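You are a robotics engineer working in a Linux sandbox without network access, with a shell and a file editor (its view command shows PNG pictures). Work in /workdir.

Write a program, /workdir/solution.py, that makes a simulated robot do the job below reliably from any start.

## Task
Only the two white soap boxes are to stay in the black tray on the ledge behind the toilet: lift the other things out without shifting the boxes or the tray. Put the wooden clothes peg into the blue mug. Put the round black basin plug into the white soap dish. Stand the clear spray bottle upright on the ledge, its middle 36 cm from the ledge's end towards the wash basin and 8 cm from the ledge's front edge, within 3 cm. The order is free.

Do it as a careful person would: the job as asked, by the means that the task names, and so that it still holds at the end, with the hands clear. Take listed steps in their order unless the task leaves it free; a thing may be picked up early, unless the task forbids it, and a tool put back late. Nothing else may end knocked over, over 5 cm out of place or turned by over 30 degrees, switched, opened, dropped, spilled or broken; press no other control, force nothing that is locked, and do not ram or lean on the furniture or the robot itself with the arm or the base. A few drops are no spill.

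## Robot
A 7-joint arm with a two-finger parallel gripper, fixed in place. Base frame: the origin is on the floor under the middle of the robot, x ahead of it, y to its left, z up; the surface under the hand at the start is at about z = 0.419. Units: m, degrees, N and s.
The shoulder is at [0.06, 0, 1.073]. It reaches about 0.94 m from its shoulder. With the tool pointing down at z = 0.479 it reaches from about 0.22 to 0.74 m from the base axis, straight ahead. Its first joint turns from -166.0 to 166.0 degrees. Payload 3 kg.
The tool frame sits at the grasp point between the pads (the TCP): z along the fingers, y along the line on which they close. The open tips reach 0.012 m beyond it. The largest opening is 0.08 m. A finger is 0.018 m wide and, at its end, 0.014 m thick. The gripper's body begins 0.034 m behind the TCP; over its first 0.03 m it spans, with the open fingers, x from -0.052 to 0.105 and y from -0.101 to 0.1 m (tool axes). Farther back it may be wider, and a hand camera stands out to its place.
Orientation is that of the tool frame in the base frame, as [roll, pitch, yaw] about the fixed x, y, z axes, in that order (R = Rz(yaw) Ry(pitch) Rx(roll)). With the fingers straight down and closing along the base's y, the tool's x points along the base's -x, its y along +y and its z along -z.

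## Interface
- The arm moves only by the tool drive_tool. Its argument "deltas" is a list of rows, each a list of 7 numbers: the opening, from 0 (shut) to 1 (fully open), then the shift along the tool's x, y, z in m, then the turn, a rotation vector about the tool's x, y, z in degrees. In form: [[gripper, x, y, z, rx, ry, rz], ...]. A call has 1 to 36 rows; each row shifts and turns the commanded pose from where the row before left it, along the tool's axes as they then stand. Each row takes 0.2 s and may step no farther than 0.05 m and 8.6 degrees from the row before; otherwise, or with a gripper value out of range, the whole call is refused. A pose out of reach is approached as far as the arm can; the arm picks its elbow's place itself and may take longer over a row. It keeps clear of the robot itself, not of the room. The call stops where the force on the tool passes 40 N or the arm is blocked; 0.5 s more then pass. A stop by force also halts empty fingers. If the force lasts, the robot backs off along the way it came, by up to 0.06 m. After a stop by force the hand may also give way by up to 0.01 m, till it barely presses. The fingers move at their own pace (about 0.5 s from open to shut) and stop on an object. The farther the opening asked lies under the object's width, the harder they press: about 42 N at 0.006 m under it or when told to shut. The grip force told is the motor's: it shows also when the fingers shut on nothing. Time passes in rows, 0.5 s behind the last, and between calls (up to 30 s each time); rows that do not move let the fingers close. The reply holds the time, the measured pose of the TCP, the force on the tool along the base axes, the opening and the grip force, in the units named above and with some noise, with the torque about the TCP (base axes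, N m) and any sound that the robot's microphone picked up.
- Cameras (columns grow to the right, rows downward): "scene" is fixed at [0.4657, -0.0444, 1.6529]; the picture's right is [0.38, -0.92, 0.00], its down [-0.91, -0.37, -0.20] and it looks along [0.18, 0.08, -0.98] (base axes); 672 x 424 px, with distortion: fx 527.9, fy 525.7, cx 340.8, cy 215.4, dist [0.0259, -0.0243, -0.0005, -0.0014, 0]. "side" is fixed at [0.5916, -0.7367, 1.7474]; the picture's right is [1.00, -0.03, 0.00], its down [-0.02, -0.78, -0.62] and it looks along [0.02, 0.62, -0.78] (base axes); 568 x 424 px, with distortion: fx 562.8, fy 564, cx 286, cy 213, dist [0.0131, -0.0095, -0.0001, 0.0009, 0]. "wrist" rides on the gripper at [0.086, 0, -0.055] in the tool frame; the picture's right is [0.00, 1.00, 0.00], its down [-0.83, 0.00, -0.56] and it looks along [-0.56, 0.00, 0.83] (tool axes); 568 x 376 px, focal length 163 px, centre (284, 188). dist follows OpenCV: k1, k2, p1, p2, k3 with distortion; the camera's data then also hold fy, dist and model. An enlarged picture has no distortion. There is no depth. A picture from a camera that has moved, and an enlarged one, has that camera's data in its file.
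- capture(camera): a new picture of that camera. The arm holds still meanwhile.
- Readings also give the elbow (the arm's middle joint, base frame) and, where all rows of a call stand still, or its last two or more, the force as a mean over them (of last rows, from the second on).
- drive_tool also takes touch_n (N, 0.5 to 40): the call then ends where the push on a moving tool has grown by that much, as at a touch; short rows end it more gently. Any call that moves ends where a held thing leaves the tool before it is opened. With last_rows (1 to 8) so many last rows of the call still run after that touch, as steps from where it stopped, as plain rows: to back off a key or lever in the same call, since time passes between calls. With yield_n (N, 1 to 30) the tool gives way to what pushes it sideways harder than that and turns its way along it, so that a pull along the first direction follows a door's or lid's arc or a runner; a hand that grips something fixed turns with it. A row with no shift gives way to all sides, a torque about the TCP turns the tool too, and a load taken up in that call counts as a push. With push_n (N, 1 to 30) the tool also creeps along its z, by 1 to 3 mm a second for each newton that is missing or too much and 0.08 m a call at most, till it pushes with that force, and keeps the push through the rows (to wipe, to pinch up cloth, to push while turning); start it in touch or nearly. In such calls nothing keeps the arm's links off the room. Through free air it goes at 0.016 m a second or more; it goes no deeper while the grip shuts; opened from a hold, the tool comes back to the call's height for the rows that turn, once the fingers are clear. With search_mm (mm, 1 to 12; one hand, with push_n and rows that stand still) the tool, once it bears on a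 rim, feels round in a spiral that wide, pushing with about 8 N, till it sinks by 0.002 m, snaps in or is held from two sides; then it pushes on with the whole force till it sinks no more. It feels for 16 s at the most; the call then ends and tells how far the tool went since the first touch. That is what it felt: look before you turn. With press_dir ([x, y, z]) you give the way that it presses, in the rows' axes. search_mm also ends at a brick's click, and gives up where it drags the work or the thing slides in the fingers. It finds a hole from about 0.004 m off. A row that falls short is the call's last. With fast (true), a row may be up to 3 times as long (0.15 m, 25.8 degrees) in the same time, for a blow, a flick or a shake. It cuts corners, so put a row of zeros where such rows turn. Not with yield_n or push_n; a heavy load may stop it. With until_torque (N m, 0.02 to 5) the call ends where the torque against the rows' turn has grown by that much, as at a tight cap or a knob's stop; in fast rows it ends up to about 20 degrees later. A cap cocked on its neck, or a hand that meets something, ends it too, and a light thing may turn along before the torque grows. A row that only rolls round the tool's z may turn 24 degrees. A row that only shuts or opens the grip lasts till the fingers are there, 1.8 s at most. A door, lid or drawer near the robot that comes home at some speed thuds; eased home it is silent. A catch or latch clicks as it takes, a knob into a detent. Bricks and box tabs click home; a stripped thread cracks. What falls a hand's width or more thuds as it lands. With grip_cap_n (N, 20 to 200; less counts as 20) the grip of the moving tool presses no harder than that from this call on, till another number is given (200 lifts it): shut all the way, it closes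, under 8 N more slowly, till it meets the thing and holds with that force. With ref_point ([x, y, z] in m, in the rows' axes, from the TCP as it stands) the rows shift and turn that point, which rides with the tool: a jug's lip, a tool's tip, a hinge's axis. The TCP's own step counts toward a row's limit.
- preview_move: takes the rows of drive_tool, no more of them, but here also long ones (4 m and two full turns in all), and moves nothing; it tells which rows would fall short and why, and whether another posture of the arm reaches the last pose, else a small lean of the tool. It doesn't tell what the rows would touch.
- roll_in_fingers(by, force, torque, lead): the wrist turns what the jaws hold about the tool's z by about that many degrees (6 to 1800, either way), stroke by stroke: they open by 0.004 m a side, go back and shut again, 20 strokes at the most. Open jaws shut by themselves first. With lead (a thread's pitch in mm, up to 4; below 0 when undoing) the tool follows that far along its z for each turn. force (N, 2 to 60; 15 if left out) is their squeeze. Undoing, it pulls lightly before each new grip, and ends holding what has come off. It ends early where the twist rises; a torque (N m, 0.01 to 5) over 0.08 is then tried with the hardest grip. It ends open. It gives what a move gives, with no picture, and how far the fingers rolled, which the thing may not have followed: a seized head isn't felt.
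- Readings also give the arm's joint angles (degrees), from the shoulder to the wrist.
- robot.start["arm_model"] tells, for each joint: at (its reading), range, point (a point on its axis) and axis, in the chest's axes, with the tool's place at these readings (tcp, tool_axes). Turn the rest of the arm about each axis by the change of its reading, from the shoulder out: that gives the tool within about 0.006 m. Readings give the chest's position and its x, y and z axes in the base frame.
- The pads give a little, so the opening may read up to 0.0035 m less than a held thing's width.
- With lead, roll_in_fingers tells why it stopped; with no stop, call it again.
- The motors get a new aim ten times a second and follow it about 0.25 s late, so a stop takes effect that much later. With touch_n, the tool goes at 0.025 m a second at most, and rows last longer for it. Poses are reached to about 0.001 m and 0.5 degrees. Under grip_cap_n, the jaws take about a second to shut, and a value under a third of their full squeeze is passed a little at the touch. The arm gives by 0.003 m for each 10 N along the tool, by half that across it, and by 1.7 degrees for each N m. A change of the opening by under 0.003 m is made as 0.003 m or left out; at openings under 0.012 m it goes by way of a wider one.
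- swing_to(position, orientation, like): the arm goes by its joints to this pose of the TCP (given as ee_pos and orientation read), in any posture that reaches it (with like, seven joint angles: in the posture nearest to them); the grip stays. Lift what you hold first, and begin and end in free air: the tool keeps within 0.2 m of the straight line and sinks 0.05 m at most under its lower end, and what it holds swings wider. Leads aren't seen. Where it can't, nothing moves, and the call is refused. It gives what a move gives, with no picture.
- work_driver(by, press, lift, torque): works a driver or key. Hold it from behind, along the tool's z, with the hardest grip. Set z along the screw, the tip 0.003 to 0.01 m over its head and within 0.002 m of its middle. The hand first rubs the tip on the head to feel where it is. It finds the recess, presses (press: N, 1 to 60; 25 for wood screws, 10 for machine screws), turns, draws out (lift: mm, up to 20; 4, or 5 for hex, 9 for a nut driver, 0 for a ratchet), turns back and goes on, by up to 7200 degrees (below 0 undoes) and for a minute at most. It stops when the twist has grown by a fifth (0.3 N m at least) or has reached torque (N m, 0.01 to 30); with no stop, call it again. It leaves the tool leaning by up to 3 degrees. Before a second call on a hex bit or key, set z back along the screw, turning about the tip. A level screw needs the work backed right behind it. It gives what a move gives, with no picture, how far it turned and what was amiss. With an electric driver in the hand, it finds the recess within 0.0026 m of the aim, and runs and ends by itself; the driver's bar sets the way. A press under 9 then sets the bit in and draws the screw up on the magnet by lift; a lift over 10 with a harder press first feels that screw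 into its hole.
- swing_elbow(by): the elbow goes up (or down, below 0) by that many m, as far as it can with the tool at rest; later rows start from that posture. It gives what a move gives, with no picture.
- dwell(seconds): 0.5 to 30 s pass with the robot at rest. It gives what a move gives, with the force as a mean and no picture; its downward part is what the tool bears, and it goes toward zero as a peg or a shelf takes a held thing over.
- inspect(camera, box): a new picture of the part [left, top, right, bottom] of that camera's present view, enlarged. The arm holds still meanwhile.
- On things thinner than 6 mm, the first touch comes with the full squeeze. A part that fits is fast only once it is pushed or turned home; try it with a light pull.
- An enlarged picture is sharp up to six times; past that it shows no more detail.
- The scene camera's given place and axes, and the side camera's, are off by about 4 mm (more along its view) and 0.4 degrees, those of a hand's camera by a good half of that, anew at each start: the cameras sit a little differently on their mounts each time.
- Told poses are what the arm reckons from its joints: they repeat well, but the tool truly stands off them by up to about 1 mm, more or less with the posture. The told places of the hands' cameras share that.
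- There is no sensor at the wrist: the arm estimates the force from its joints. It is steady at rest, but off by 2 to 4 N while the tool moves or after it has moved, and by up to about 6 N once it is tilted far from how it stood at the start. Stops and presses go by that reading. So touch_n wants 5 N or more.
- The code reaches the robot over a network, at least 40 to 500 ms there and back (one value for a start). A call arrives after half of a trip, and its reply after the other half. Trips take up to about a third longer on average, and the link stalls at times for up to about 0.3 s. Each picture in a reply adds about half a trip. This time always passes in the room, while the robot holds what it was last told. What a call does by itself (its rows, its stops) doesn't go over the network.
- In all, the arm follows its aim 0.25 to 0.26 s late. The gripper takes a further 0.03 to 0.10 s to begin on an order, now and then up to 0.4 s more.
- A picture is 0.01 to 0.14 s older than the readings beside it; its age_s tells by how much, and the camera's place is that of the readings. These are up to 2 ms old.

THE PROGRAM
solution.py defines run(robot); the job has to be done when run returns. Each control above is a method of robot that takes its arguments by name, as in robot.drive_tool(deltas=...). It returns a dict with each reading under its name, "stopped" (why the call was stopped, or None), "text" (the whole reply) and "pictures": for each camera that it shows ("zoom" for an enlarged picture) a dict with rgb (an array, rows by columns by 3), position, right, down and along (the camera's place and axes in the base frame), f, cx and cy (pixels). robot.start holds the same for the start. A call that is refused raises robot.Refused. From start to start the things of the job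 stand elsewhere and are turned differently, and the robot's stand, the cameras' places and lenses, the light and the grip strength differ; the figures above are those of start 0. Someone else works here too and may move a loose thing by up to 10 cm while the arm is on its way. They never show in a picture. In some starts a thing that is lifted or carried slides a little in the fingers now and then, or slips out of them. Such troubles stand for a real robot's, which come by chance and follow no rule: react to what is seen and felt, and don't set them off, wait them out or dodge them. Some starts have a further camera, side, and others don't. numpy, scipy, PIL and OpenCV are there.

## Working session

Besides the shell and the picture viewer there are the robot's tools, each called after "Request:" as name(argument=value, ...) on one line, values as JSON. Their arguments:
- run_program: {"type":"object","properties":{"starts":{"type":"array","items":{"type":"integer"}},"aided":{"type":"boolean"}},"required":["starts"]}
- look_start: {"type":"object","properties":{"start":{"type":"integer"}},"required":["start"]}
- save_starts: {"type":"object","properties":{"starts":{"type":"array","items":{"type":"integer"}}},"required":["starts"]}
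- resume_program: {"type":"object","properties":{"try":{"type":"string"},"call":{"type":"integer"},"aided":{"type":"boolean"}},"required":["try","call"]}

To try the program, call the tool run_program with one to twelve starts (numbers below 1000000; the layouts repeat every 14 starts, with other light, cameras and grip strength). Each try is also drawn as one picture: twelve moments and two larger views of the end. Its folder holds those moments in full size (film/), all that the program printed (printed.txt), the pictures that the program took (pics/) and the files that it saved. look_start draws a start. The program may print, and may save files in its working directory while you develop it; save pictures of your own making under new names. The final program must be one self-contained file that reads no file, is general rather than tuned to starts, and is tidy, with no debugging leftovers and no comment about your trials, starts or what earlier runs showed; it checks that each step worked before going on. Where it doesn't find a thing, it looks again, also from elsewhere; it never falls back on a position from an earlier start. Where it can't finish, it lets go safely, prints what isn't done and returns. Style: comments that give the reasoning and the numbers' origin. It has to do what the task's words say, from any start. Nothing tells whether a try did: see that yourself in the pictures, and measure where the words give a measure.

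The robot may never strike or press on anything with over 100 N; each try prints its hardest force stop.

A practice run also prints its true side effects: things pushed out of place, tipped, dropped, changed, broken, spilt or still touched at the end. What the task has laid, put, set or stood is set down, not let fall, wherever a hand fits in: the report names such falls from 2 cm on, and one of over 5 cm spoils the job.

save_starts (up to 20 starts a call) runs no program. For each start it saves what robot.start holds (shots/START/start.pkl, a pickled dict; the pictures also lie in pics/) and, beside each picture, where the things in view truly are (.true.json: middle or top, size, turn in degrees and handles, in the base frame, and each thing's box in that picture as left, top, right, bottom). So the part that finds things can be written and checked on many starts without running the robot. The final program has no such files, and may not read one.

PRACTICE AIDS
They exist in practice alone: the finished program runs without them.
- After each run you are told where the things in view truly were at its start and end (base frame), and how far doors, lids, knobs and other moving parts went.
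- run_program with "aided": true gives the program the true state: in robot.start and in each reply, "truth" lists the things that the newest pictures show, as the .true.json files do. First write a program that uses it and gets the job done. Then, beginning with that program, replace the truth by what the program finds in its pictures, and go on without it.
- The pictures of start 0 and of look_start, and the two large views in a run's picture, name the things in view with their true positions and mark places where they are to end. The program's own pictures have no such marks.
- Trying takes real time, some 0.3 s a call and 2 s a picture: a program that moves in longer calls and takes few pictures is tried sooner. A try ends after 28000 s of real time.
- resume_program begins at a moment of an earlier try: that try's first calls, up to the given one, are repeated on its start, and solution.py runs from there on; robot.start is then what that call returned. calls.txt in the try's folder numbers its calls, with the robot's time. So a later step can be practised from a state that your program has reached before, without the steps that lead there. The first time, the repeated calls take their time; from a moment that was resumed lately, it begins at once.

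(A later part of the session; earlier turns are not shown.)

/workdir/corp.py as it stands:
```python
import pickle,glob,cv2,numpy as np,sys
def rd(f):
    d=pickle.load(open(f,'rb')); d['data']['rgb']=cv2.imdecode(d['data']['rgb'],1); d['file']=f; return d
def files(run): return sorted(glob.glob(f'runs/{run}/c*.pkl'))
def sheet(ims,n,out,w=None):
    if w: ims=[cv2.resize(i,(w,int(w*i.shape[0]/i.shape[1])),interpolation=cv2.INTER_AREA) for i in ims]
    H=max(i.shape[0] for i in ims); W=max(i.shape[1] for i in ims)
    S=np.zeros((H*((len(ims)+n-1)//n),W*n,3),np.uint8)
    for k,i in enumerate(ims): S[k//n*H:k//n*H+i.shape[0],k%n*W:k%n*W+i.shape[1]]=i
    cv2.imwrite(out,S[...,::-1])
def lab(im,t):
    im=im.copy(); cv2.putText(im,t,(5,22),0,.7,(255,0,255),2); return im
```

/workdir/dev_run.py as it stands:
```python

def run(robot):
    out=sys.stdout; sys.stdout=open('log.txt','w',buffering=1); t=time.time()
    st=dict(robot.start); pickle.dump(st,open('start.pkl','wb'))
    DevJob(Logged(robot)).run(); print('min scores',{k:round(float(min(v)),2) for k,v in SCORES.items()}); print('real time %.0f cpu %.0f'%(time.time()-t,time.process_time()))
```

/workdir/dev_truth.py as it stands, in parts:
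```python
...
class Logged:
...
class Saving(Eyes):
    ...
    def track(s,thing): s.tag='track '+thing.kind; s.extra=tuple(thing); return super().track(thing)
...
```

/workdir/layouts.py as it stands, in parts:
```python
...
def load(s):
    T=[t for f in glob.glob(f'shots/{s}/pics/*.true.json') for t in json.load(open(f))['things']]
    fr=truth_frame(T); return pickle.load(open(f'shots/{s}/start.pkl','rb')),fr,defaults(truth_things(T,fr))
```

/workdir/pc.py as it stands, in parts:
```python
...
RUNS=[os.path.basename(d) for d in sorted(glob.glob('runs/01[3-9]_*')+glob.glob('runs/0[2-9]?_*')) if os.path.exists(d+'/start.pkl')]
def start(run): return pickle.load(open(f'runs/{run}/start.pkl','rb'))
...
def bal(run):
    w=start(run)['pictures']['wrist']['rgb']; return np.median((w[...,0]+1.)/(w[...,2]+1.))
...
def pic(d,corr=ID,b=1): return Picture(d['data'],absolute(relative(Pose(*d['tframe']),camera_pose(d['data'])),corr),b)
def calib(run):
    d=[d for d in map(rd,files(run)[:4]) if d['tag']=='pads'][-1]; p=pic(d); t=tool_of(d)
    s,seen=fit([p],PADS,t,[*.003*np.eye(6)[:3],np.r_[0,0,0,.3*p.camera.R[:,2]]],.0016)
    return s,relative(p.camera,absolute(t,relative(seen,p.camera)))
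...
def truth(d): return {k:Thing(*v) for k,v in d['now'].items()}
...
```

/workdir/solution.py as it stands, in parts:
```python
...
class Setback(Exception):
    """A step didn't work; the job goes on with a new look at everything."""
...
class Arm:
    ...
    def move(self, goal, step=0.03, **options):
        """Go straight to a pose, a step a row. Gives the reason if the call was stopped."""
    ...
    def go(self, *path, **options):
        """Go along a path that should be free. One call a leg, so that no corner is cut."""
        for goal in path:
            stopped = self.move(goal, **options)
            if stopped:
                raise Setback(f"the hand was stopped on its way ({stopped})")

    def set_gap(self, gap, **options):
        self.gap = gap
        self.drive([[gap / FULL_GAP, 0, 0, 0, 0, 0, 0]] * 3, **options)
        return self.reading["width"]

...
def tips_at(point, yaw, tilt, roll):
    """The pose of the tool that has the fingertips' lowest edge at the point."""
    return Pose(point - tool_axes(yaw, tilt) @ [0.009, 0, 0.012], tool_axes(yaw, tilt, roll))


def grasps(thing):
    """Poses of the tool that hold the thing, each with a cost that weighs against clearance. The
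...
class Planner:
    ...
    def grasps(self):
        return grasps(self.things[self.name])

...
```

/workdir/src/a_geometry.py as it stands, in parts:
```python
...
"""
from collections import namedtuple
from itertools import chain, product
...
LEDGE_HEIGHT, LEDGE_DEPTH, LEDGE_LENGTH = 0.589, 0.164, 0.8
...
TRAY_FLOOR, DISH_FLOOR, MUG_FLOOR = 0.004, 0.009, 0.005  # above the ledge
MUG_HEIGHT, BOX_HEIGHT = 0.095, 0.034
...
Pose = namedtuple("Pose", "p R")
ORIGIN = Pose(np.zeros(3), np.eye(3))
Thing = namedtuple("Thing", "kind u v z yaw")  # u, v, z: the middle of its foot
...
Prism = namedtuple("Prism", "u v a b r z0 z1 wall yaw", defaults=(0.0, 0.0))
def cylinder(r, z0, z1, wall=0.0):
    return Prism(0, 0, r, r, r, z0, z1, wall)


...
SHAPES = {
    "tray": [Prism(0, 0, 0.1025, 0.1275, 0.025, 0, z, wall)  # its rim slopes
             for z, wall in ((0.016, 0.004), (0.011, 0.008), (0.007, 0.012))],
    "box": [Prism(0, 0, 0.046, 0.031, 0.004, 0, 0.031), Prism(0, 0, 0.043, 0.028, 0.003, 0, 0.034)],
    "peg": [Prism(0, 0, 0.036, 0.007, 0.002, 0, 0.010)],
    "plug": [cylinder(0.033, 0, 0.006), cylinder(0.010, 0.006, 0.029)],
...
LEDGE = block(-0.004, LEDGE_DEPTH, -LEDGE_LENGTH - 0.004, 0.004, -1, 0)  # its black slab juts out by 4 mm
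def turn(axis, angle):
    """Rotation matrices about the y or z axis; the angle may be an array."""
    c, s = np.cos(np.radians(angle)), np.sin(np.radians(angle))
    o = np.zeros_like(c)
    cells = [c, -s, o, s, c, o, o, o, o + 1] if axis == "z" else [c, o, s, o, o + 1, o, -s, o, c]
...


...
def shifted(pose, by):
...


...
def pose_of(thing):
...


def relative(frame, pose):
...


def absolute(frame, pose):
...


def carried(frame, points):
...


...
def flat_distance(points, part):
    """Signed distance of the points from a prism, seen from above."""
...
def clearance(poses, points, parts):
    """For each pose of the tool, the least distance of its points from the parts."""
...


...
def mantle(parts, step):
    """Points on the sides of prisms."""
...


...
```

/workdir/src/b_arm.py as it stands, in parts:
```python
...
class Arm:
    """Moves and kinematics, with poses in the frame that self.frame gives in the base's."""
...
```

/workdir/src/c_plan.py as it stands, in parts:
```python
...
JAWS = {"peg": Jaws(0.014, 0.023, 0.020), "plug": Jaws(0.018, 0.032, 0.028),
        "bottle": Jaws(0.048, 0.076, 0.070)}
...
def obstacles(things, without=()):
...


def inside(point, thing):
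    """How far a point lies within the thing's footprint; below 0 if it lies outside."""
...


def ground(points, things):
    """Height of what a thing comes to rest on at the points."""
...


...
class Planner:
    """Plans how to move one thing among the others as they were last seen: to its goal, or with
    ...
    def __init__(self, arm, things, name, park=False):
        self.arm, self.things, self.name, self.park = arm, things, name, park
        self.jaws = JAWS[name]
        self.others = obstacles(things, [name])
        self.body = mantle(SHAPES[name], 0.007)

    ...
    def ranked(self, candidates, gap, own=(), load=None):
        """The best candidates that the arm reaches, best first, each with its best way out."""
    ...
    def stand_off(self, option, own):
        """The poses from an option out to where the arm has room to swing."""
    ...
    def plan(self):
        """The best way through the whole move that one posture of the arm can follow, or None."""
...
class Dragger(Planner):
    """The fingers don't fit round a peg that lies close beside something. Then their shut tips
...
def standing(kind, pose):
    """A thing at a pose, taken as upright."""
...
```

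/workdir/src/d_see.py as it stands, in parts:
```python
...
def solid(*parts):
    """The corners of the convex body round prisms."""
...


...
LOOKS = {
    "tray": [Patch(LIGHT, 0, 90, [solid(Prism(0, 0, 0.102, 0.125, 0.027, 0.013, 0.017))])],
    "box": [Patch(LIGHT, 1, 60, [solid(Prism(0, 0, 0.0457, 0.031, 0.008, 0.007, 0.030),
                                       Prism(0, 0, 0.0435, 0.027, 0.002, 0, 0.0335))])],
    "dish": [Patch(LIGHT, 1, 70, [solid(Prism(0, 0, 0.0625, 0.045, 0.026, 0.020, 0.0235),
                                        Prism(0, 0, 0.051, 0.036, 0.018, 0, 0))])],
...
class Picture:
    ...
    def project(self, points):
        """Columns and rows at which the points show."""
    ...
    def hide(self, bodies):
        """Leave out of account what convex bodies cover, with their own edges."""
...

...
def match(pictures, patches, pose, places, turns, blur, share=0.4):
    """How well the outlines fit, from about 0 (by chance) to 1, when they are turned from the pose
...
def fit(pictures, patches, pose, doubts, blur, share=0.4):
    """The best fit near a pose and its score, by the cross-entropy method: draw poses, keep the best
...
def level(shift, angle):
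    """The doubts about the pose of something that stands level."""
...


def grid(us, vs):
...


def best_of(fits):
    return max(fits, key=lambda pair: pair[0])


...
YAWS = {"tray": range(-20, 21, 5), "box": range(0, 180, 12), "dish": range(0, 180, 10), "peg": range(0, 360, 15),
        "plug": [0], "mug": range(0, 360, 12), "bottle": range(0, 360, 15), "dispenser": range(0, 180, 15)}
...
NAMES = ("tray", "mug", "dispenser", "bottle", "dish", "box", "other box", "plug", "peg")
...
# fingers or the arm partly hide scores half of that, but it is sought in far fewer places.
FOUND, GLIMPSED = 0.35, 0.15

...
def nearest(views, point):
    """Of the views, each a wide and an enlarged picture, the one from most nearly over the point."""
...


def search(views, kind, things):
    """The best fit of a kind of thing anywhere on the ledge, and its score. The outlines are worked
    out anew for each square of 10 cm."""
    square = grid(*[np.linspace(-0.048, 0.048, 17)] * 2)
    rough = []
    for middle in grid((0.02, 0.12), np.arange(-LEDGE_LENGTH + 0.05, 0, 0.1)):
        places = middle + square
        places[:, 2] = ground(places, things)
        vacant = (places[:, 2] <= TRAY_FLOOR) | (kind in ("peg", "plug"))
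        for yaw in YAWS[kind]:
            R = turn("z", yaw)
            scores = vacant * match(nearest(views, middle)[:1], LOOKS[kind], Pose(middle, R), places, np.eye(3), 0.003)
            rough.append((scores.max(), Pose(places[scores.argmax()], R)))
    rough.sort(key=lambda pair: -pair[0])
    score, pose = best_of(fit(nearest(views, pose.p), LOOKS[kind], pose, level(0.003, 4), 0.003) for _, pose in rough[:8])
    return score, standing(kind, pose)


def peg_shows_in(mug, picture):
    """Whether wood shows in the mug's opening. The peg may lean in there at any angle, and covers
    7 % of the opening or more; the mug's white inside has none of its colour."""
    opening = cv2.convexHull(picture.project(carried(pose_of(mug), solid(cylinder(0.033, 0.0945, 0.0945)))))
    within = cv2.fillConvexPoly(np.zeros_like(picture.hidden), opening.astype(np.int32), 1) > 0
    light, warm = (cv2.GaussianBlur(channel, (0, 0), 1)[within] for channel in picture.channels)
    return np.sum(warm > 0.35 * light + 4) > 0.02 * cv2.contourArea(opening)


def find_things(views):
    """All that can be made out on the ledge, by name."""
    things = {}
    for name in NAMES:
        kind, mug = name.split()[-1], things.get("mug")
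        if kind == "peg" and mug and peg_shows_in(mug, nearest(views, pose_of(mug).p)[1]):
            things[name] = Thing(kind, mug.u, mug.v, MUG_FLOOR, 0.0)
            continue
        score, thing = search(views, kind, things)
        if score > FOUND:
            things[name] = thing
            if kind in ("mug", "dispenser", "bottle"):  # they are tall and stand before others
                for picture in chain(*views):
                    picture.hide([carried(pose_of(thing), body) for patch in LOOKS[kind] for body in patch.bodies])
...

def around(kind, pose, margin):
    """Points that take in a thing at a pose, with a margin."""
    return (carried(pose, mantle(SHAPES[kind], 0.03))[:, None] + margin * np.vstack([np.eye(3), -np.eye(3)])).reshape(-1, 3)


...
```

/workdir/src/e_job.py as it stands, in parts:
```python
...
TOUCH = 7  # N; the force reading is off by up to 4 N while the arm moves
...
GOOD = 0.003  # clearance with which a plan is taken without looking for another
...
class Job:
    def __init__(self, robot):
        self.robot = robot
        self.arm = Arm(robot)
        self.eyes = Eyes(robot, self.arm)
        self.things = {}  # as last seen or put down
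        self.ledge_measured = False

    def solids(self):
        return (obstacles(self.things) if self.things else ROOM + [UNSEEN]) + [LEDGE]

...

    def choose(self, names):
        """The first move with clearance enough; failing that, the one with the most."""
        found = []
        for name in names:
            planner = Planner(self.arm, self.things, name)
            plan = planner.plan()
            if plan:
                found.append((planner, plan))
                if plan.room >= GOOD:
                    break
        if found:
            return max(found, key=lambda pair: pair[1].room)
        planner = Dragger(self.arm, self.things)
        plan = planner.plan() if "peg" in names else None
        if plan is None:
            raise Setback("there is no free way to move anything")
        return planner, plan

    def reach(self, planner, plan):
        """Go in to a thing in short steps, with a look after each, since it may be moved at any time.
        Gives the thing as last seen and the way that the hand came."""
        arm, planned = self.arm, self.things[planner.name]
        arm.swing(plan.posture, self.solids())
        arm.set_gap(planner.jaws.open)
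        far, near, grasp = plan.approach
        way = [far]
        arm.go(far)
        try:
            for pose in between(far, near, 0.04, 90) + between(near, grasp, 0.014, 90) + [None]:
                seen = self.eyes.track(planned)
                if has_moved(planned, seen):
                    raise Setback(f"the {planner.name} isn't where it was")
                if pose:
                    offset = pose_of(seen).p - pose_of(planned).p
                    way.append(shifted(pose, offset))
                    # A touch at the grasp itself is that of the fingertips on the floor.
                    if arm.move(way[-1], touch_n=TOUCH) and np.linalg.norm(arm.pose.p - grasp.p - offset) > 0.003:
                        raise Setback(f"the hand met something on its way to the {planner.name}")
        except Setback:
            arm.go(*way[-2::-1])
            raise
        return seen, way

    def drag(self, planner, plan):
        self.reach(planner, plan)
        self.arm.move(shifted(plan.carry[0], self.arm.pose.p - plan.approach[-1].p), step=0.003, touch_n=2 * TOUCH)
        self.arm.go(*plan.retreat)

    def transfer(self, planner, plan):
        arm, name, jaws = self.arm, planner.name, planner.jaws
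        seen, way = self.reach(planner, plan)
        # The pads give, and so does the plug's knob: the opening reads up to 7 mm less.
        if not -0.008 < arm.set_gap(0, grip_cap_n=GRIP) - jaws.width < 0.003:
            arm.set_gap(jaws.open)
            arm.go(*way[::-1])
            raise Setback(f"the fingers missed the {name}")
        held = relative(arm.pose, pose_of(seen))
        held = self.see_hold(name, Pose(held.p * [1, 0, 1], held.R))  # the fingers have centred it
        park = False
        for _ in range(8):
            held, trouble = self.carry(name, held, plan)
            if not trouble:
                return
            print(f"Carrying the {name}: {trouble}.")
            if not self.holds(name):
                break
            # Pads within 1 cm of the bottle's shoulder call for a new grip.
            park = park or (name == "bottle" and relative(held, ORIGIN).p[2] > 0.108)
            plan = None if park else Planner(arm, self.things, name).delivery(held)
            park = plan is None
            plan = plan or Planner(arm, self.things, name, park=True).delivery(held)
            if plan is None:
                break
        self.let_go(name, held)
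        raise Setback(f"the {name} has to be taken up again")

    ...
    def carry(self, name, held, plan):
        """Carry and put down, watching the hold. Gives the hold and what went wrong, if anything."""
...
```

View /workdir/v/a.png

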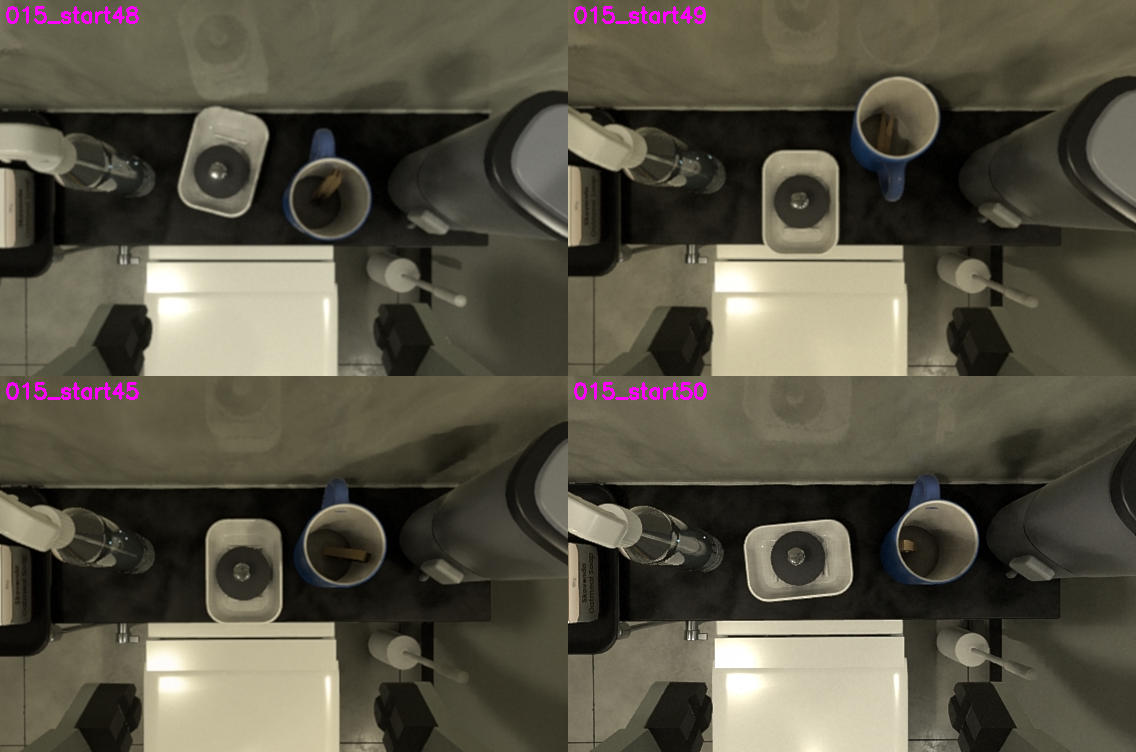

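```bash
cd /workdir && cat > t10.py <<'EOF'
# margin between the true fit and the best fit elsewhere
from pc import *
import sys
E={}
def fits(views,kind,things):
    square = grid(*[np.linspace(-0.048, 0.048, 17)] * 2); rough = []
    for middle in grid((0.02, 0.12), np.arange(-LEDGE_LENGTH + 0.05, 0, 0.1)):
        places = middle + square; places[:, 2] = ground(places, things)
        vacant = (places[:, 2] <= TRAY_FLOOR) | (kind in ("peg", "plug"))
        for yaw in YAWS[kind]:
            R = turn("z", yaw)
            scores = vacant * match(nearest(views, middle)[:1], LOOKS[kind], Pose(middle, R), places, np.eye(3), 0.003)
            rough.append((scores.max(), Pose(places[scores.argmax()], R)))
    rough.sort(key=lambda pair: -pair[0]); return rough
def wood(p,body):
    ring=cv2.convexHull(p.project(body)); within = cv2.fillConvexPoly(np.zeros_like(p.hidden), ring.round().astype(np.int32), 1) > 0
    light, warm = (cv2.GaussianBlur(c, (0, 0), 1)[within] for c in p.channels)
    return np.sum(warm > 0.35 * light + 4)/max(1,within.sum())
for run in [r for r in RUNS if r[:3]>='014'][int(sys.argv[1])::2]:
    b=bal(run); ds=[d for d in map(rd,files(run)) if d['tag']=='']
    for i in (0,len(ds)-8,len(ds)-4):
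        ps=[pic(d,Pose(*d['corr']),b) for d in ds[i:i+4]]; views=[ps[:2],ps[2:]]; things={}; T=truth(ds[i+3])
        for name in NAMES:
            kind=name.split()[-1]; rough=fits(views,kind,things)
            F=lambda L: best_of(fit(nearest(views,pose.p),LOOKS[kind],pose,level(.003,4),.003) for _,pose in L)
            s,pose=F(rough[:8]); t=standing(kind,pose)
            W=lambda pose: wood(nearest(views,pose.p)[1],carried(pose,solid(Prism(0,0,.034,.005,0,.009,.009))))
            if kind=='peg' and i:
                E.setdefault('nopeg',[]).append([s,W(pose),0,t.u,t.v]); E.setdefault('inmug',[]).append([wood(ps[1],carried(pose_of(things['mug']),solid(cylinder(0.033, 0.0945, 0.0945)))),0,0,0,0]); continue
            far=[k for k,r in enumerate(rough) if np.linalg.norm(r[1].p-pose.p)>.04]
            f,fp=F([rough[k] for k in far[:4]]); rank=min(k for k,r in enumerate(rough) if np.linalg.norm(r[1].p-pose.p)<.015)
            if np.linalg.norm(fp.p-pose.p)<.02: f=0
            if name!='box': E.setdefault(kind,[]).append([s,f,rank,*fp.p[:2]])
            if kind=='peg': E.setdefault('wood',[]).append([W(pose),W(fp),0,0,0]); E.setdefault('emptymug',[]).append([wood(ps[1],carried(pose_of(things['mug']),solid(cylinder(0.033, 0.0945, 0.0945)))),0,0,0,0])
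            things[name]=t
            if kind in('mug','dispenser','bottle'):
                for p in ps: p.hide([carried(pose_of(t),body) for patch in LOOKS[kind] for body in patch.bodies])
pickle.dump(E,open('v/e%s.pkl'%sys.argv[1],'wb'))
EOF
(python3 t10.py 0 & python3 t10.py 1; wait); cat > t10s.py <<'EOF'
import pickle,numpy as np
np.set_printoptions(precision=3,suppress=True,linewidth=200)
A,B=[pickle.load(open(f'/workdir/v/e{i}.pkl','rb')) for i in (0,1)]
for k in A:
    r=np.array(A[k]+B[k]); m=np.argsort(r[:,0]-r[:,1])
    print(k,'true',np.sort(r[:,0])[[0,1,2,-1]],'false max %.2f'%r[:,1].max(),'rank',r[:,2].max(),'worst',r[m[0]])
EOF
python3 t10s.py
```

```text
tray true [0.465 0.479 0.485 0.607] false max 0.36 rank 0.0 worst [ 0.479  0.338  0.     0.057 -0.298]
mug true [0.392 0.407 0.417 0.618] false max 0.13 rank 0.0 worst [ 0.392  0.092  0.     0.116 -0.8  ]
dispenser true [0.559 0.561 0.562 0.647] false max 0.26 rank 0.0 worst [ 0.562  0.262  0.     0.036 -0.143]
bottle true [0.408 0.424 0.427 0.502] false max 0.34 rank 1.0 worst [ 0.44   0.335  0.     0.129 -0.809]
dish true [0.555 0.556 0.573 0.842] false max 0.36 rank 0.0 worst [ 0.556  0.336  0.     0.147 -0.786]
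box true [0.705 0.717 0.722 0.779] false max 0.63 rank 0.0 worst [ 0.748  0.629  0.     0.042 -0.064]
plug true [0.467 0.471 0.479 0.623] false max 0.36 rank 0.0 worst [ 0.516  0.346  0.     0.028 -0.557]
peg true [0.479 0.486 0.499 0.622] false max 0.41 rank 0.0 worst [ 0.551  0.413  0.     0.003 -0.561]
wood true [0.67  0.74  0.756 0.916] false max 0.00 rank 0.0 worst [0.67 0.   0.   0.   0.  ]
emptymug true [0. 0. 0. 0.] false max 0.00 rank 0.0 worst [0. 0. 0. 0. 0.]
nopeg true [0.225 0.232 0.239 0.419] false max 0.00 rank 0.0 worst [ 0.225  0.     0.     0.047 -0.226]
inmug true [0.023 0.028 0.046 0.141] false max 0.00 rank 0.0 worst [0.023 0.    0.    0.    0.   ]
```

```bash
cd /workdir && python3 - <<'EOF'
s=open('src/d_see.py').read()
a=s.index('def search(views, kind, things):')
b=s.index('def around(kind, pose, margin):')
s=s[:a]+'''def search(views, kind, things):
    """The best fit of a kind of thing anywhere on the ledge, and its score. The outlines are worked
    out anew for each square of 10 cm."""
    def could_stand(places):
        """On the ledge or in the tray; only a small thing may also lie in the dish or on a box."""
        heights = ground(places, things)
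        borne = (flat_distance(places, LEDGE) < -0.015) | (heights > 0)
        return borne & (heights <= np.maximum(places[..., 2] * (kind in ("peg", "plug")), TRAY_FLOOR))

    square = grid(*[np.linspace(-0.048, 0.048, 17)] * 2)
    rough = []
    for middle in grid((0.02, 0.12), np.arange(-LEDGE_LENGTH + 0.05, 0, 0.1)):
        places = middle + square
        places[:, 2] = ground(places, things)
        allowed = could_stand(places)
        for yaw in YAWS[kind]:
            R = turn("z", yaw)
            scores = allowed * match(nearest(views, middle)[:1], LOOKS[kind], Pose(middle, R), places, np.eye(3), 0.003)
            rough.append((scores.max(), Pose(places[scores.argmax()], R)))
    rough.sort(key=lambda pair: -pair[0])
    fits = [fit(nearest(views, pose.p), LOOKS[kind], pose, level(0.003, 4), 0.003) for _, pose in rough[:8]]
    score, pose = best_of((score * could_stand(pose.p), pose) for score, pose in fits)
    return score, standing(kind, pose)


def wood_share(views, thing, part):
    """The share of a part of a thing that shows the peg's colour. Nothing else on the ledge has it."""
    picture = nearest(views, pose_of(thing).p)[1]
    ring = cv2.convexHull(picture.project(carried(pose_of(thing), solid(part))))
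    within = cv2.fillConvexPoly(np.zeros_like(picture.hidden), ring.round().astype(np.int32), 1) > 0
    light, warm = (cv2.GaussianBlur(channel, (0, 0), 1) for channel in picture.channels)
    return np.sum(within & (warm > 0.35 * light + 4)) / cv2.contourArea(ring)


def find_things(views):
    """All that can be made out on the ledge, by name."""
    things = {}
    for name in NAMES:
        kind, mug = name.split()[-1], things.get("mug")
        # In the mug the peg leans at any angle, and the mug's wall may hide all but its tip.
        if kind == "peg" and mug and wood_share(views, mug, cylinder(0.033, MUG_HEIGHT, MUG_HEIGHT)) > 0.008:
            things[name] = Thing(kind, mug.u, mug.v, MUG_FLOOR, 0.0)
            continue
        score, thing = search(views, kind, things)
        # Any thin stripe fits the peg's outline; the peg fills two thirds of it with its colour.
        if score < FOUND or kind == "peg" and wood_share(views, thing, SHAPES["peg"][0]) < 0.15:
            continue
        things[name] = thing
        if kind in ("mug", "dispenser", "bottle"):  # they are tall and stand before others
            for picture in chain(*views):
                picture.hide([carried(pose_of(thing), body) for patch in LOOKS[kind] for body in patch.bodies])
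    return things


'''+s[b:]
s=s.replace('FOUND, GLIMPSED = 0.35, 0.15','FOUND, GLIMPSED = 0.3, 0.15')
open('src/d_see.py','w').write(s)
EOF
cat > t11.py <<'EOF'
# find_things on all saved surveys
from pc import *
import sys,pc
W=[]; M={0:[],1:[]}; n=0
for run in RUNS[int(sys.argv[1])::2]:
    if len(sys.argv)>2 and run[:3]<sys.argv[2]: continue
    b=bal(run); ds=[d for d in map(rd,files(run)) if d['tag']=='']
    c=calib(run)[1] if run<'014' else Pose(*ds[-1]['corr'])
    for i in range(0,len(ds)-3,4):
        if ds[i]['tframe'] is None: continue
        ps=[pic(d,c,b) for d in ds[i:i+4]]; views=[ps[:2],ps[2:]]; T=truth(ds[i+3]); th=find_things(views); n+=1
        if len(th)<9: print(ds[i]['file'],'missing',set(NAMES)-set(th))
        inmug=inside(pose_of(T['peg']).p,T['mug'])>0
        M[int(inmug)].append(wood_share(views,th['mug'],cylinder(0.033, MUG_HEIGHT, MUG_HEIGHT)))
        if not inmug and 'peg' in th: W.append(wood_share(views,th['peg'],SHAPES['peg'][0]))
        for k,t in th.items():
            c_=[x for x in T.values() if x.kind==t.kind]
            if c_ and not(k=='peg' and inmug) and min(np.hypot(x.u-t.u,x.v-t.v) for x in c_)>(.0045 if k!='dispenser' else .01): print(ds[i]['file'],'BAD',t,c_)
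        if abs(th['box'].v-th['other box'].v)<.1: print(ds[i]['file'],'same box')
print(n,'wood',np.sort(W)[:4],'empty',max(M[0]),'in mug',np.sort(M[1])[:5]*100)
EOF
(python3 t11.py 0 & python3 t11.py 1; wait) 2>&1 | cut -c1-250
```

```text
48 wood [0.61 0.62 0.72 0.79] empty 0.0 in mug [5.46 5.51 5.87 6.7  6.89]
52 wood [0.56 0.7  0.77 0.77] empty 0.0 in mug [2.33 2.44 2.88 4.16 4.72]
```

```bash
cd /workdir && cat > t12.py <<'EOF'
import sys,time,types,warnings
warnings.simplefilter('ignore')
exec(''.join(open(f).read() for f in ['src/a_geometry.py','src/b_arm.py','src/c_plan.py','layouts.py']))
np.set_printoptions(precision=3,suppress=True,linewidth=200)
rng=np.random.default_rng(int(sys.argv[1]))
for s in map(int,sys.argv[2:]):
    st,fr,th=load(s); arm=Arm(types.SimpleNamespace(start=st)); arm.frame=fr; out=[]
    while len(out)<12:
        r=rng.choice([.03,.03,rng.uniform(.03,.1)]); a=rng.uniform(0,7)
        peg=Thing('peg',.032+r*np.cos(a),-.135+r*np.sin(a),.004,float(rng.choice([-8,8,rng.uniform(-30,30)])))
        if inside(pose_of(peg).p,th['tray'])<0 or clearance([pose_of(peg)],mantle(SHAPES['peg'],.003),obstacles(th,['peg']))[0]<.001: continue
        t=th|{'peg':peg}; pl=Planner(arm,t,'peg').plan(); o='(%.0f,%.0f,%.0f) '%(1000*peg.u,1000*peg.v,peg.yaw)
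        if pl: o+='%.1f'%(1000*pl.room)
        else:
            t|={'plug':Thing('plug',th['dish'].u,th['dish'].v,.009,0.),'bottle':Thing('bottle',.08,-.36,0,80.)}
            pl=Planner(arm,t,'peg').plan()
            if pl: o+='later %.1f'%(1000*pl.room)
            else:
                pl=Dragger(arm,t).plan()
                if not pl: o+='NO DRAG'
                else:
                    p2=standing('peg',absolute(pl.carry[0],relative(pl.approach[-1],pose_of(peg)))); p2l=Planner(arm,t|{'peg':p2},'peg').plan()
                    o+='drag %.1f->(%.0f,%.0f,%.0f) '%(1000*pl.room,1000*p2.u,1000*p2.v,p2.yaw)+('%.1f'%(1000*p2l.room) if p2l else 'NONE')
        out.append(o)
    print(s,'; '.join(out),flush=True)
EOF
(timeout 550 python3 t12.py 0 0 3 13 & timeout 550 python3 t12.py 1 1 9 12; wait)
```

```text
1 (16,-109,-3) drag 4.9->(12,-133,0) 7.5; (8,-153,-13) 5.0; (5,-149,-23) 6.7; (8,-153,8) 3.3; (15,-111,-8) drag 3.9->(11,-135,0) 6.5; (7,-151,7) 3.8; (46,-109,1) drag 2.4->(14,-129,0) 4.1; (10,-156,8) 2.7; (8,-153,8) 3.4; (15,-111,-8) drag 4.0->(11,-135,-0) 6.5; (6,-119,-8) 3.4; (12,-112,-8) drag 7.0->(12,-132,-0) 7.5
0 (6,-150,-11) 5.5; (11,-114,-8) 2.1; (7,-151,8) 3.3; (10,-115,8) 3.9; (7,-152,19) drag 10.1->(15,-136,0) 6.6; (10,-115,-16) drag 5.5->(10,-135,-0) 6.5; (13,-158,8) drag 4.4->(9,-134,0) 9.1; (10,-114,8) 3.1; (18,-162,1) drag 3.9->(14,-138,-0) 7.5; (6,-120,-8) 4.6; (6,-119,-8) 4.2; (9,-154,12) drag 4.6->(9,-134,0) 9.1
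9 (6,-150,-8) 5.0; (9,-115,-8) 3.2; (8,-117,8) 4.8; (10,-115,-8) 3.1; (14,-111,-8) drag 4.2->(10,-135,0) 9.1; (10,-114,-8) 2.7; (8,-153,-8) 4.3; (5,-122,21) 6.5; (15,-161,8) drag 4.9->(11,-137,0) 9.1; (10,-114,-28) drag 9.6->(14,-134,-0) 9.1; (12,-113,-8) drag 6.2->(12,-133,0) 8.3; (14,-159,-8) 2.3
3 (7,-152,-7) 4.3; (6,-151,-8) 5.2; (14,-159,8) drag 3.7->(10,-135,0) 9.1; (7,-119,-8) 3.6; (10,-114,8) 3.2; (13,-112,-1) drag 8.1->(13,-136,-0) 7.5; (8,-117,8) 5.5; (16,-161,2) drag 5.1->(12,-137,-0) 9.0; (9,-154,-8) 4.2; (8,-153,8) 2.6; (12,-157,8) drag 6.6->(12,-137,0) 8.6; (14,-159,8) drag 3.6->(10,-135,0) 9.1
12 (8,-154,8) drag 9.3->(12,-138,-0) 7.0; (11,-113,-2) drag 8.3->(11,-133,-0) 8.4; (10,-156,-8) 3.3; (10,-155,14) drag 6.0->(10,-135,-0) 8.5; (11,-114,-8) drag 6.0->(11,-134,-0) 8.4; (6,-120,8) 5.8; (13,-158,8) drag 5.8->(9,-138,0) 7.6; (11,-157,8) drag 6.1->(11,-137,0) 8.5; (6,-149,-8) 6.6; (10,-156,-8) 3.4; (13,-112,-8) drag 6.4->(9,-132,0) 6.8; (9,-116,-8) drag 7.9->(13,-136,-0) 8.4
13 (6,-120,8) 4.4; (12,-157,8) drag 6.6->(12,-137,0) 7.6; (6,-120,8) 4.5; (9,-155,-8) 4.5; (11,-114,10) 3.9; (4,-147,27) 2.0; (13,-111,-8) drag 3.2->(9,-135,0) 8.5; (6,-151,-8) 5.4; (7,-151,8) drag 4.9->(11,-135,0) 8.5; (12,-112,6) later 4.0; (6,-150,8) 2.5; (12,-113,8) 2.3
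```

```bash
cd /workdir && python3 - <<'EOF'
s=open('src/e_job.py').read()
a=s.index('    def choose(self, names):')
b=s.index('    def reach(self, planner, plan):')
s=s[:a]+'''    def choose(self, names):
        """The first move with clearance enough; failing that, the one with the most. Each time that a
        move has come to nothing counts against it like a millimetre less."""
        planners = [Planner(self.arm, self.things, name) for name in names]
        if "peg" in names:
            planners.insert(1, Dragger(self.arm, self.things))
        found = []
        for planner in planners:
            plan = planner.plan()
            if plan:
                found.append((min(plan.room, GOOD) - 0.001 * self.in_vain[planner.move], planner, plan))
                if found[-1][0] >= GOOD:
                    break
        if not found:
            raise Setback("there is no free way to move anything")
        return best_of(found)[1:]

'''+s[b:]
s=s.replace('''        self.ledge_measured = False

''','''        self.ledge_measured = False
        self.in_vain = Counter()  # by move

''')
s=s.replace('''> 0.003:
                        raise Setback(f"the hand met''','''> 0.003:
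                        self.in_vain[planner.move] += 1
                        raise Setback(f"the hand met''')
s=s.replace('''        self.reach(planner, plan)
        self.arm.move(shifted(plan.carry[0]''','''        self.reach(planner, plan)
        self.in_vain[planner.move] += 1  # if it helps, the question doesn't come up again
        self.arm.move(shifted(plan.carry[0]''')
s=s.replace('''            arm.set_gap(jaws.open)
            arm.go(*way[::-1])
''','''            self.in_vain[planner.move] += 1
            arm.set_gap(jaws.open)
            arm.go(*way[::-1])
''')
open('src/e_job.py','w').write(s)
s=open('src/c_plan.py').read()
s=s.replace('''        self.jaws = JAWS[name]
''','''        self.move = type(self), name
        self.jaws = JAWS[name]
''')
open('src/c_plan.py','w').write(s)
s=open('src/a_geometry.py').read().replace('import namedtuple','import Counter, namedtuple'); open('src/a_geometry.py','w').write(s)
s=open('src/d_see.py').read().replace('''def best_of(fits):
    return max(fits, key=lambda pair: pair[0])''','''def best_of(scored):
    return max(scored, key=lambda entry: entry[0])'''); open('src/d_see.py','w').write(s)
EOF
cat > dev_test.py <<'EOF'

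class Push(Dragger):
    to=None
    def deliveries(s,start,held,room):
        end=absolute(pose_of(s.to),relative(held,ORIGIN))
        for option in s.ranked([(end,0)],0): yield option,[option.pose],s.stand_off(option,[])[1:]
class TestJob(DevJob):
    n=0
    def choose(s,names):
        s.n+=1
        if s.n==1:
            P=Push(s.arm,s.things); k=int(abs(s.robot.start['ee_pos'][0]*1e4))%3
            P.to=s.things['peg']._replace(**[dict(u=.013,v=-.158,yaw=8.),dict(u=.013,v=-.112,yaw=-8.),dict(u=.022,v=-.112,yaw=0.)][k])
            plan=P.plan(); print('push to',P.to,plan and plan.room); 
            if plan: return P,plan
        planner,plan=super().choose(names)
        if isinstance(planner,Dragger): print('   drag to',np.round(standing('peg',absolute(plan.carry[0],relative(plan.approach[-1],pose_of(s.things['peg']))))[1:],3))
        if planner.name!='peg': raise SystemExit_()
        return planner,plan
    def drag(s,planner,plan):
        seen,way=s.reach(planner,plan); a=s.arm
        print('   tips z %.1f planned %.1f'%(1000*a.pose.p[2],1000*plan.approach[-1].p[2]),'F',a.reading['force'],'peg',np.round(s.robot.now['peg'][1:],3))
        s.in_vain[planner.move]+=1
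        a.move(shifted(plan.carry[0], a.pose.p - plan.approach[-1].p), step=0.003, touch_n=2 * TOUCH)
        s.eyes.track(seen); print('   after F',a.reading['force'],'moved',np.round(1000*(a.pose.p-plan.approach[-1].p),1),'peg',np.round(s.robot.now['peg'][1:],3))
        a.go(*plan.retreat)
class SystemExit_(Exception): pass
_Job=TestJob
def run(robot):
    out=sys.stdout; sys.stdout=open('log.txt','w',buffering=1); pickle.dump(dict(robot.start),open('start.pkl','wb'))
    try: _Job(Logged(robot)).run()
    except SystemExit_: pass
EOF
cat > build.sh <<'EOF'
#!/bin/sh
cd /workdir
case "$1" in
log) cat src/*.py layouts.py dev_truth.py dev_run.py > solution.py;;
test) cat src/*.py layouts.py dev_truth.py dev_test.py > solution.py;;
*) cat src/*.py > solution.py;;
esac
EOF
./build.sh test; python3 -c "import solution"
```

```text
(no output)
```

Request:
run_program(starts=[0,41], aided=true)

```text
start 0: the program ran to its end; ended at 158 s after 124 calls; force stops 0; side effects: none; picture: runs/016_start0/film.png
truly, at the start (base frame, m): clothes peg middle [0.665, 0.211, 0.598], turned 0.0 degrees; mug middle [0.728, -0.199, 0.636], turned 0.0 degrees; plain spray bottle middle [0.755, 0.3, 0.675], turned -110.0 degrees; toilet ledge top [0.713, -0.11, 0.589], turned -90.0 degrees; basin plug middle [0.745, 0.215, 0.608], turned -90.0 degrees; soap dish middle [0.7, -0.099, 0.601], turned 0.0 degrees; flush button middle [0.735, -0.14, 0.998], slid to -0.0 (shut 0.0, open 0.012)
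truly, at the end (base frame, m): clothes peg middle [0.727, -0.197, 0.631], turned 165.0 degrees; mug middle [0.728, -0.199, 0.636], turned 0.0 degrees; plain spray bottle middle [0.755, 0.3, 0.675], turned -110.0 degrees; toilet ledge top [0.713, -0.11, 0.589], turned -90.0 degrees; basin plug middle [0.745, 0.215, 0.608], turned -90.0 degrees; soap dish middle [0.7, -0.099, 0.601], turned 0.0 degrees; plain spray head middle [0.757, 0.305, 0.699], turned -110.0 degrees; plain spray trigger middle [0.764, 0.323, 0.767], turned to -0.0 degrees (shut 0.0, open 22.0); soap box middle [0.675, 0.282, 0.61], turned 0.0 degrees; soap box middle [0.675, 0.148, 0.61], turned 0.0 degrees; tray middle [0.692, 0.217, 0.597], turned -90.0 degrees; flush button middle [0.735, -0.14, 0.998], slid to -0.0 (shut 0.0, open 0.012); hand spray middle [0.568, 0.252, 0.445], turned -90.0 degrees
truly, parts that move: flush button slides from 0 (shut) to 12 (open) mm: -0 at the start, -0 to -0 on the way, -0 at the end; beige jaw turns from 0 (shut) to 16 (open) degrees: -0 at the start, -0 to -0 on the way, -0 at the end; dispenser key slides from 0 (shut) to 8 (open) mm: -0 at the start, -0 to -0 on the way, -0 at the end; plain spray trigger turns from 0 (shut) to 22 (open) degrees: -0 at the start, -0 to -0 on the way, -0 at the end; angle valve knob turns from 0 (shut) to 90 (open) degrees: 90 at the start, 90 to 90 on the way, 90 at the end; toilet lid turns from 0 (shut) to 99 (open) degrees: -0 at the start, -0 to -0 on the way, -0 at the end; hand spray trigger turns from 0 (shut) to 10 (open) degrees: -0 at the start, -0 to -0 on the way, -0 at the end

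start 41: the program ran to its end; ended at 147 s after 104 calls; force stops 0; side effects: none; picture: runs/016_start41/film.png
truly, at the start (base frame, m): clothes peg middle [0.497, 0.372, 0.598], turned 45.0 degrees; mug middle [0.831, 0.127, 0.636], turned 45.0 degrees; plain spray bottle middle [0.499, 0.499, 0.675], turned -65.0 degrees; toilet ledge top [0.759, 0.179, 0.589], turned -45.0 degrees; basin plug middle [0.552, 0.431, 0.608], turned -45.0 degrees; soap dish middle [0.741, 0.178, 0.601], turned 45.0 degrees; flush button middle [0.795, 0.173, 0.998], slid to -0.0 (shut 0.0, open 0.012)
truly, at the end (base frame, m): clothes peg middle [0.819, 0.12, 0.632], turned -138.0 degrees; mug middle [0.831, 0.127, 0.636], turned 45.0 degrees; plain spray bottle middle [0.499, 0.499, 0.675], turned -65.0 degrees; toilet ledge top [0.759, 0.179, 0.589], turned -45.0 degrees; basin plug middle [0.552, 0.431, 0.608], turned -45.0 degrees; soap dish middle [0.741, 0.178, 0.601], turned 45.0 degrees; plain spray head middle [0.496, 0.504, 0.699], turned -65.0 degrees; plain spray trigger middle [0.488, 0.521, 0.767], turned to -0.0 degrees (shut 0.0, open 22.0); soap box middle [0.455, 0.429, 0.61], turned 45.0 degrees; soap box middle [0.549, 0.334, 0.61], turned 45.0 degrees; tray middle [0.513, 0.395, 0.597], turned -45.0 degrees; flush button middle [0.795, 0.173, 0.998], slid to -0.0 (shut 0.0, open 0.012); hand spray trigger middle [0.43, 0.362, 0.465], turned to -0.0 degrees (shut 0.0, open 10.0); hand spray middle [0.4, 0.332, 0.445], turned -45.0 degrees
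truly, parts that move: flush button slides from 0 (shut) to 12 (open) mm: -0 at the start, -0 to -0 on the way, -0 at the end; dispenser key slides from 0 (shut) to 8 (open) mm: -0 at the start, -0 to -0 on the way, -0 at the end; plain spray trigger turns from 0 (shut) to 22 (open) degrees: -0 at the start, -0 to -0 on the way, -0 at the end; beige jaw turns from 0 (shut) to 16 (open) degrees: -0 at the start, -0 to -0 on the way, -0 at the end; hand spray trigger turns from 0 (shut) to 10 (open) degrees: -0 at the start, -0 to -0 on the way, -0 at the end; angle valve knob turns from 0 (shut) to 90 (open) degrees: 90 at the start, 90 to 90 on the way, 90 at the end
```

```bash
cd /workdir && for d in runs/016_*; do echo == $d; cut -c1-200 $d/log.txt | grep -v survey; done
```

```text
== runs/016_start0
push to Thing(kind='peg', u=0.013, v=-0.158, z=np.float64(0.004), yaw=8.0) None
[12] Planner peg room 6.6 (0,55,180) (-20,15,0)
  [20 drive_tool t=35.9] TRUTH peg [ 0.032 -0.135  0.004  0.   ] -> [ 0.01  -0.156  0.004 -7.   ] tcp [-0.043 -0.136  0.052]
Setback: the peg isn't where it was.
[33] Planner peg room 3.3 (-7,55,180) (-20,15,0)
  [51] grip 42 N width 0.0127
  [109 drive_tool t=136.0] TRUTH peg [  0.085  -0.552   0.022 158.   ] -> [  0.093  -0.551   0.007 165.   ] tcp [ 0.084 -0.551  0.089]
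[124] Planner plug room 7.2 (20,20,0) (-30,20,0)
== runs/016_start41
push to Thing(kind='peg', u=0.013, v=-0.112, z=np.float64(0.004000000000000002), yaw=-8.0) None
[11] Planner peg room 3.8 (-0,25,180) (-10,45,-0)
  [34] grip 32 N width 0.0125
  [92 drive_tool t=129.0] TRUTH peg [  0.085  -0.55    0.041 169.   ] -> [  0.083  -0.541   0.007 -60.   ] tcp [ 0.079 -0.548  0.101]
  [93 drive_tool t=130.6] TRUTH peg [  0.083  -0.541   0.007 -60.   ] -> [  0.079  -0.548   0.007 140.   ] tcp [ 0.04  -0.541  0.141]
  [94 drive_tool t=132.2] TRUTH peg [  0.079  -0.548   0.007 140.   ] -> [  0.08   -0.548   0.007 177.   ] tcp [ 0.01  -0.541  0.171]
[104] Planner plug room 7.2 (20,20,0) (-30,20,-0)
```

```bash
cd /workdir && python3 - <<'EOF'
s=open('dev_test.py').read()
s=s.replace('''    def deliveries(s,start''','''    def grasps(s):
        for x,y,tilt in product((0,-.01),(.009,.011),(10,20,30)):
            point=carried(pose_of(s.things['peg']),np.array([x,0,.0085]))+[0,-y*np.sign(s.to.v+.135),0]
            yield tips_at(point,0,tilt,180),.3*y+.05*abs(x)
    def deliveries(s,start''')
open('dev_test.py','w').write(s)
EOF
./build.sh test; cat > t13.py <<'EOF'
from solution import *
import types
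for s_ in (0,13,3):
    st,fr,th=load(s_); arm=Arm(types.SimpleNamespace(start=st)); arm.frame=fr
    for to in [dict(u=.013,v=-.158,yaw=8.),dict(u=.013,v=-.112,yaw=-8.),dict(u=.022,v=-.112,yaw=0.)]:
        P=Push(arm,th); P.to=th['peg']._replace(**to); pl=P.plan(); print(s_,to,pl and pl.room)
EOF
python3 t13.py
```

```text
0 {'u': 0.013, 'v': -0.158, 'yaw': 8.0} 0.0031598085
0 {'u': 0.013, 'v': -0.112, 'yaw': -8.0} 0.003159801
0 {'u': 0.022, 'v': -0.112, 'yaw': 0.0} 0.003328818
13 {'u': 0.013, 'v': -0.158, 'yaw': 8.0} 0.0031598085
13 {'u': 0.013, 'v': -0.112, 'yaw': -8.0} 0.0028969594
13 {'u': 0.022, 'v': -0.112, 'yaw': 0.0} 0.0032433467
3 {'u': 0.013, 'v': -0.158, 'yaw': 8.0} 0.0031598085
3 {'u': 0.013, 'v': -0.112, 'yaw': -8.0} 0.003159801
3 {'u': 0.022, 'v': -0.112, 'yaw': 0.0} 0.003328818
```

Request:
run_program(starts=[3,41], aided=true)

```text
start 3: the program ran to its end; ended at 183 s after 171 calls; force stops 0; side effects: none; picture: runs/017_start3/film.png
truly, at the start (base frame, m): clothes peg middle [0.765, 0.161, 0.598], turned 0.0 degrees; mug middle [0.828, -0.293, 0.636], turned 0.0 degrees; plain spray bottle middle [0.855, 0.25, 0.675], turned -110.0 degrees; toilet ledge top [0.813, -0.16, 0.589], turned -90.0 degrees; basin plug middle [0.845, 0.165, 0.608], turned -90.0 degrees; soap dish middle [0.789, -0.194, 0.601], turned 180.0 degrees; flush button middle [0.835, -0.19, 0.998], slid to -0.0 (shut 0.0, open 0.012)
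truly, at the end (base frame, m): clothes peg middle [0.814, -0.306, 0.633], turned 79.0 degrees; mug middle [0.828, -0.293, 0.636], turned 0.0 degrees; plain spray bottle middle [0.855, 0.25, 0.675], turned -110.0 degrees; toilet ledge top [0.813, -0.16, 0.589], turned -90.0 degrees; basin plug middle [0.845, 0.165, 0.608], turned -90.0 degrees; soap dish middle [0.789, -0.194, 0.601], turned 180.0 degrees; plain spray head middle [0.857, 0.255, 0.699], turned -110.0 degrees; plain spray trigger middle [0.864, 0.273, 0.767], turned to -0.0 degrees (shut 0.0, open 22.0); soap box middle [0.775, 0.232, 0.61], turned 0.0 degrees; soap box middle [0.775, 0.098, 0.61], turned 0.0 degrees; tray middle [0.792, 0.167, 0.597], turned -90.0 degrees; flush button middle [0.835, -0.19, 0.998], slid to -0.0 (shut 0.0, open 0.012); hand spray trigger middle [0.71, 0.202, 0.465], turned to -0.0 degrees (shut 0.0, open 10.0); hand spray middle [0.668, 0.202, 0.445], turned -90.0 degrees
truly, parts that move: flush button slides from 0 (shut) to 12 (open) mm: -0 at the start, -0 to -0 on the way, -0 at the end; beige jaw turns from 0 (shut) to 16 (open) degrees: -0 at the start, -0 to -0 on the way, -0 at the end; dispenser key slides from 0 (shut) to 8 (open) mm: -0 at the start, -0 to -0 on the way, -0 at the end; hand spray trigger turns from 0 (shut) to 10 (open) degrees: -0 at the start, -0 to -0 on the way, -0 at the end; plain spray trigger turns from 0 (shut) to 22 (open) degrees: -0 at the start, -0 to -0 on the way, -0 at the end; angle valve knob turns from 0 (shut) to 90 (open) degrees: 90 at the start, 90 to 90 on the way, 90 at the end; toilet lid turns from 0 (shut) to 99 (open) degrees: -0 at the start, -0 to -0 on the way, -0 at the end

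start 41: the program ran to its end; ended at 121 s after 74 calls; force stops 0; side effects: none; picture: runs/017_start41/film.png
truly, at the start (base frame, m): clothes peg middle [0.497, 0.372, 0.598], turned 45.0 degrees; mug middle [0.831, 0.127, 0.636], turned 45.0 degrees; plain spray bottle middle [0.499, 0.499, 0.675], turned -65.0 degrees; toilet ledge top [0.759, 0.179, 0.589], turned -45.0 degrees; basin plug middle [0.552, 0.431, 0.608], turned -45.0 degrees; soap dish middle [0.741, 0.178, 0.601], turned 45.0 degrees; flush button middle [0.795, 0.173, 0.998], slid to -0.0 (shut 0.0, open 0.012)
truly, at the end (base frame, m): clothes peg middle [0.496, 0.373, 0.598], turned 44.0 degrees; mug middle [0.831, 0.127, 0.636], turned 45.0 degrees; plain spray bottle middle [0.499, 0.499, 0.675], turned -65.0 degrees; toilet ledge top [0.759, 0.179, 0.589], turned -45.0 degrees; basin plug middle [0.552, 0.431, 0.608], turned -45.0 degrees; soap dish middle [0.741, 0.178, 0.601], turned 45.0 degrees; plain spray head middle [0.496, 0.504, 0.699], turned -65.0 degrees; plain spray trigger middle [0.488, 0.521, 0.767], turned to -0.0 degrees (shut 0.0, open 22.0); soap box middle [0.455, 0.429, 0.61], turned 45.0 degrees; soap box middle [0.549, 0.334, 0.61], turned 45.0 degrees; beige jaw middle [0.489, 0.376, 0.598], turned to -0.0 degrees (shut 0.0, open 16.0); tray middle [0.513, 0.395, 0.597], turned -45.0 degrees; flush button middle [0.795, 0.173, 0.998], slid to -0.0 (shut 0.0, open 0.012); hand spray trigger middle [0.43, 0.362, 0.465], turned to -0.0 degrees (shut 0.0, open 10.0); hand spray middle [0.4, 0.332, 0.445], turned -45.0 degrees
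truly, parts that move: flush button slides from 0 (shut) to 12 (open) mm: -0 at the start, -0 to -0 on the way, -0 at the end; dispenser key slides from 0 (shut) to 8 (open) mm: -0 at the start, -0 to -0 on the way, -0 at the end; plain spray trigger turns from 0 (shut) to 22 (open) degrees: -0 at the start, -0 to -0 on the way, -0 at the end; beige jaw turns from 0 (shut) to 16 (open) degrees: -0 at the start, -0 to -0 on the way, -0 at the end; hand spray trigger turns from 0 (shut) to 10 (open) degrees: -0 at the start, -0 to -0 on the way, -0 at the end; angle valve knob turns from 0 (shut) to 90 (open) degrees: 90 at the start, 90 to 90 on the way, 90 at the end; toilet lid turns from 0 (shut) to 99 (open) degrees: -0 at the start, -0 to -0 on the way, -0 at the end; toilet seat turns from 0 (shut) to 97 (open) degrees: -0 at the start, -0 to -0 on the way, -0 at the end
```

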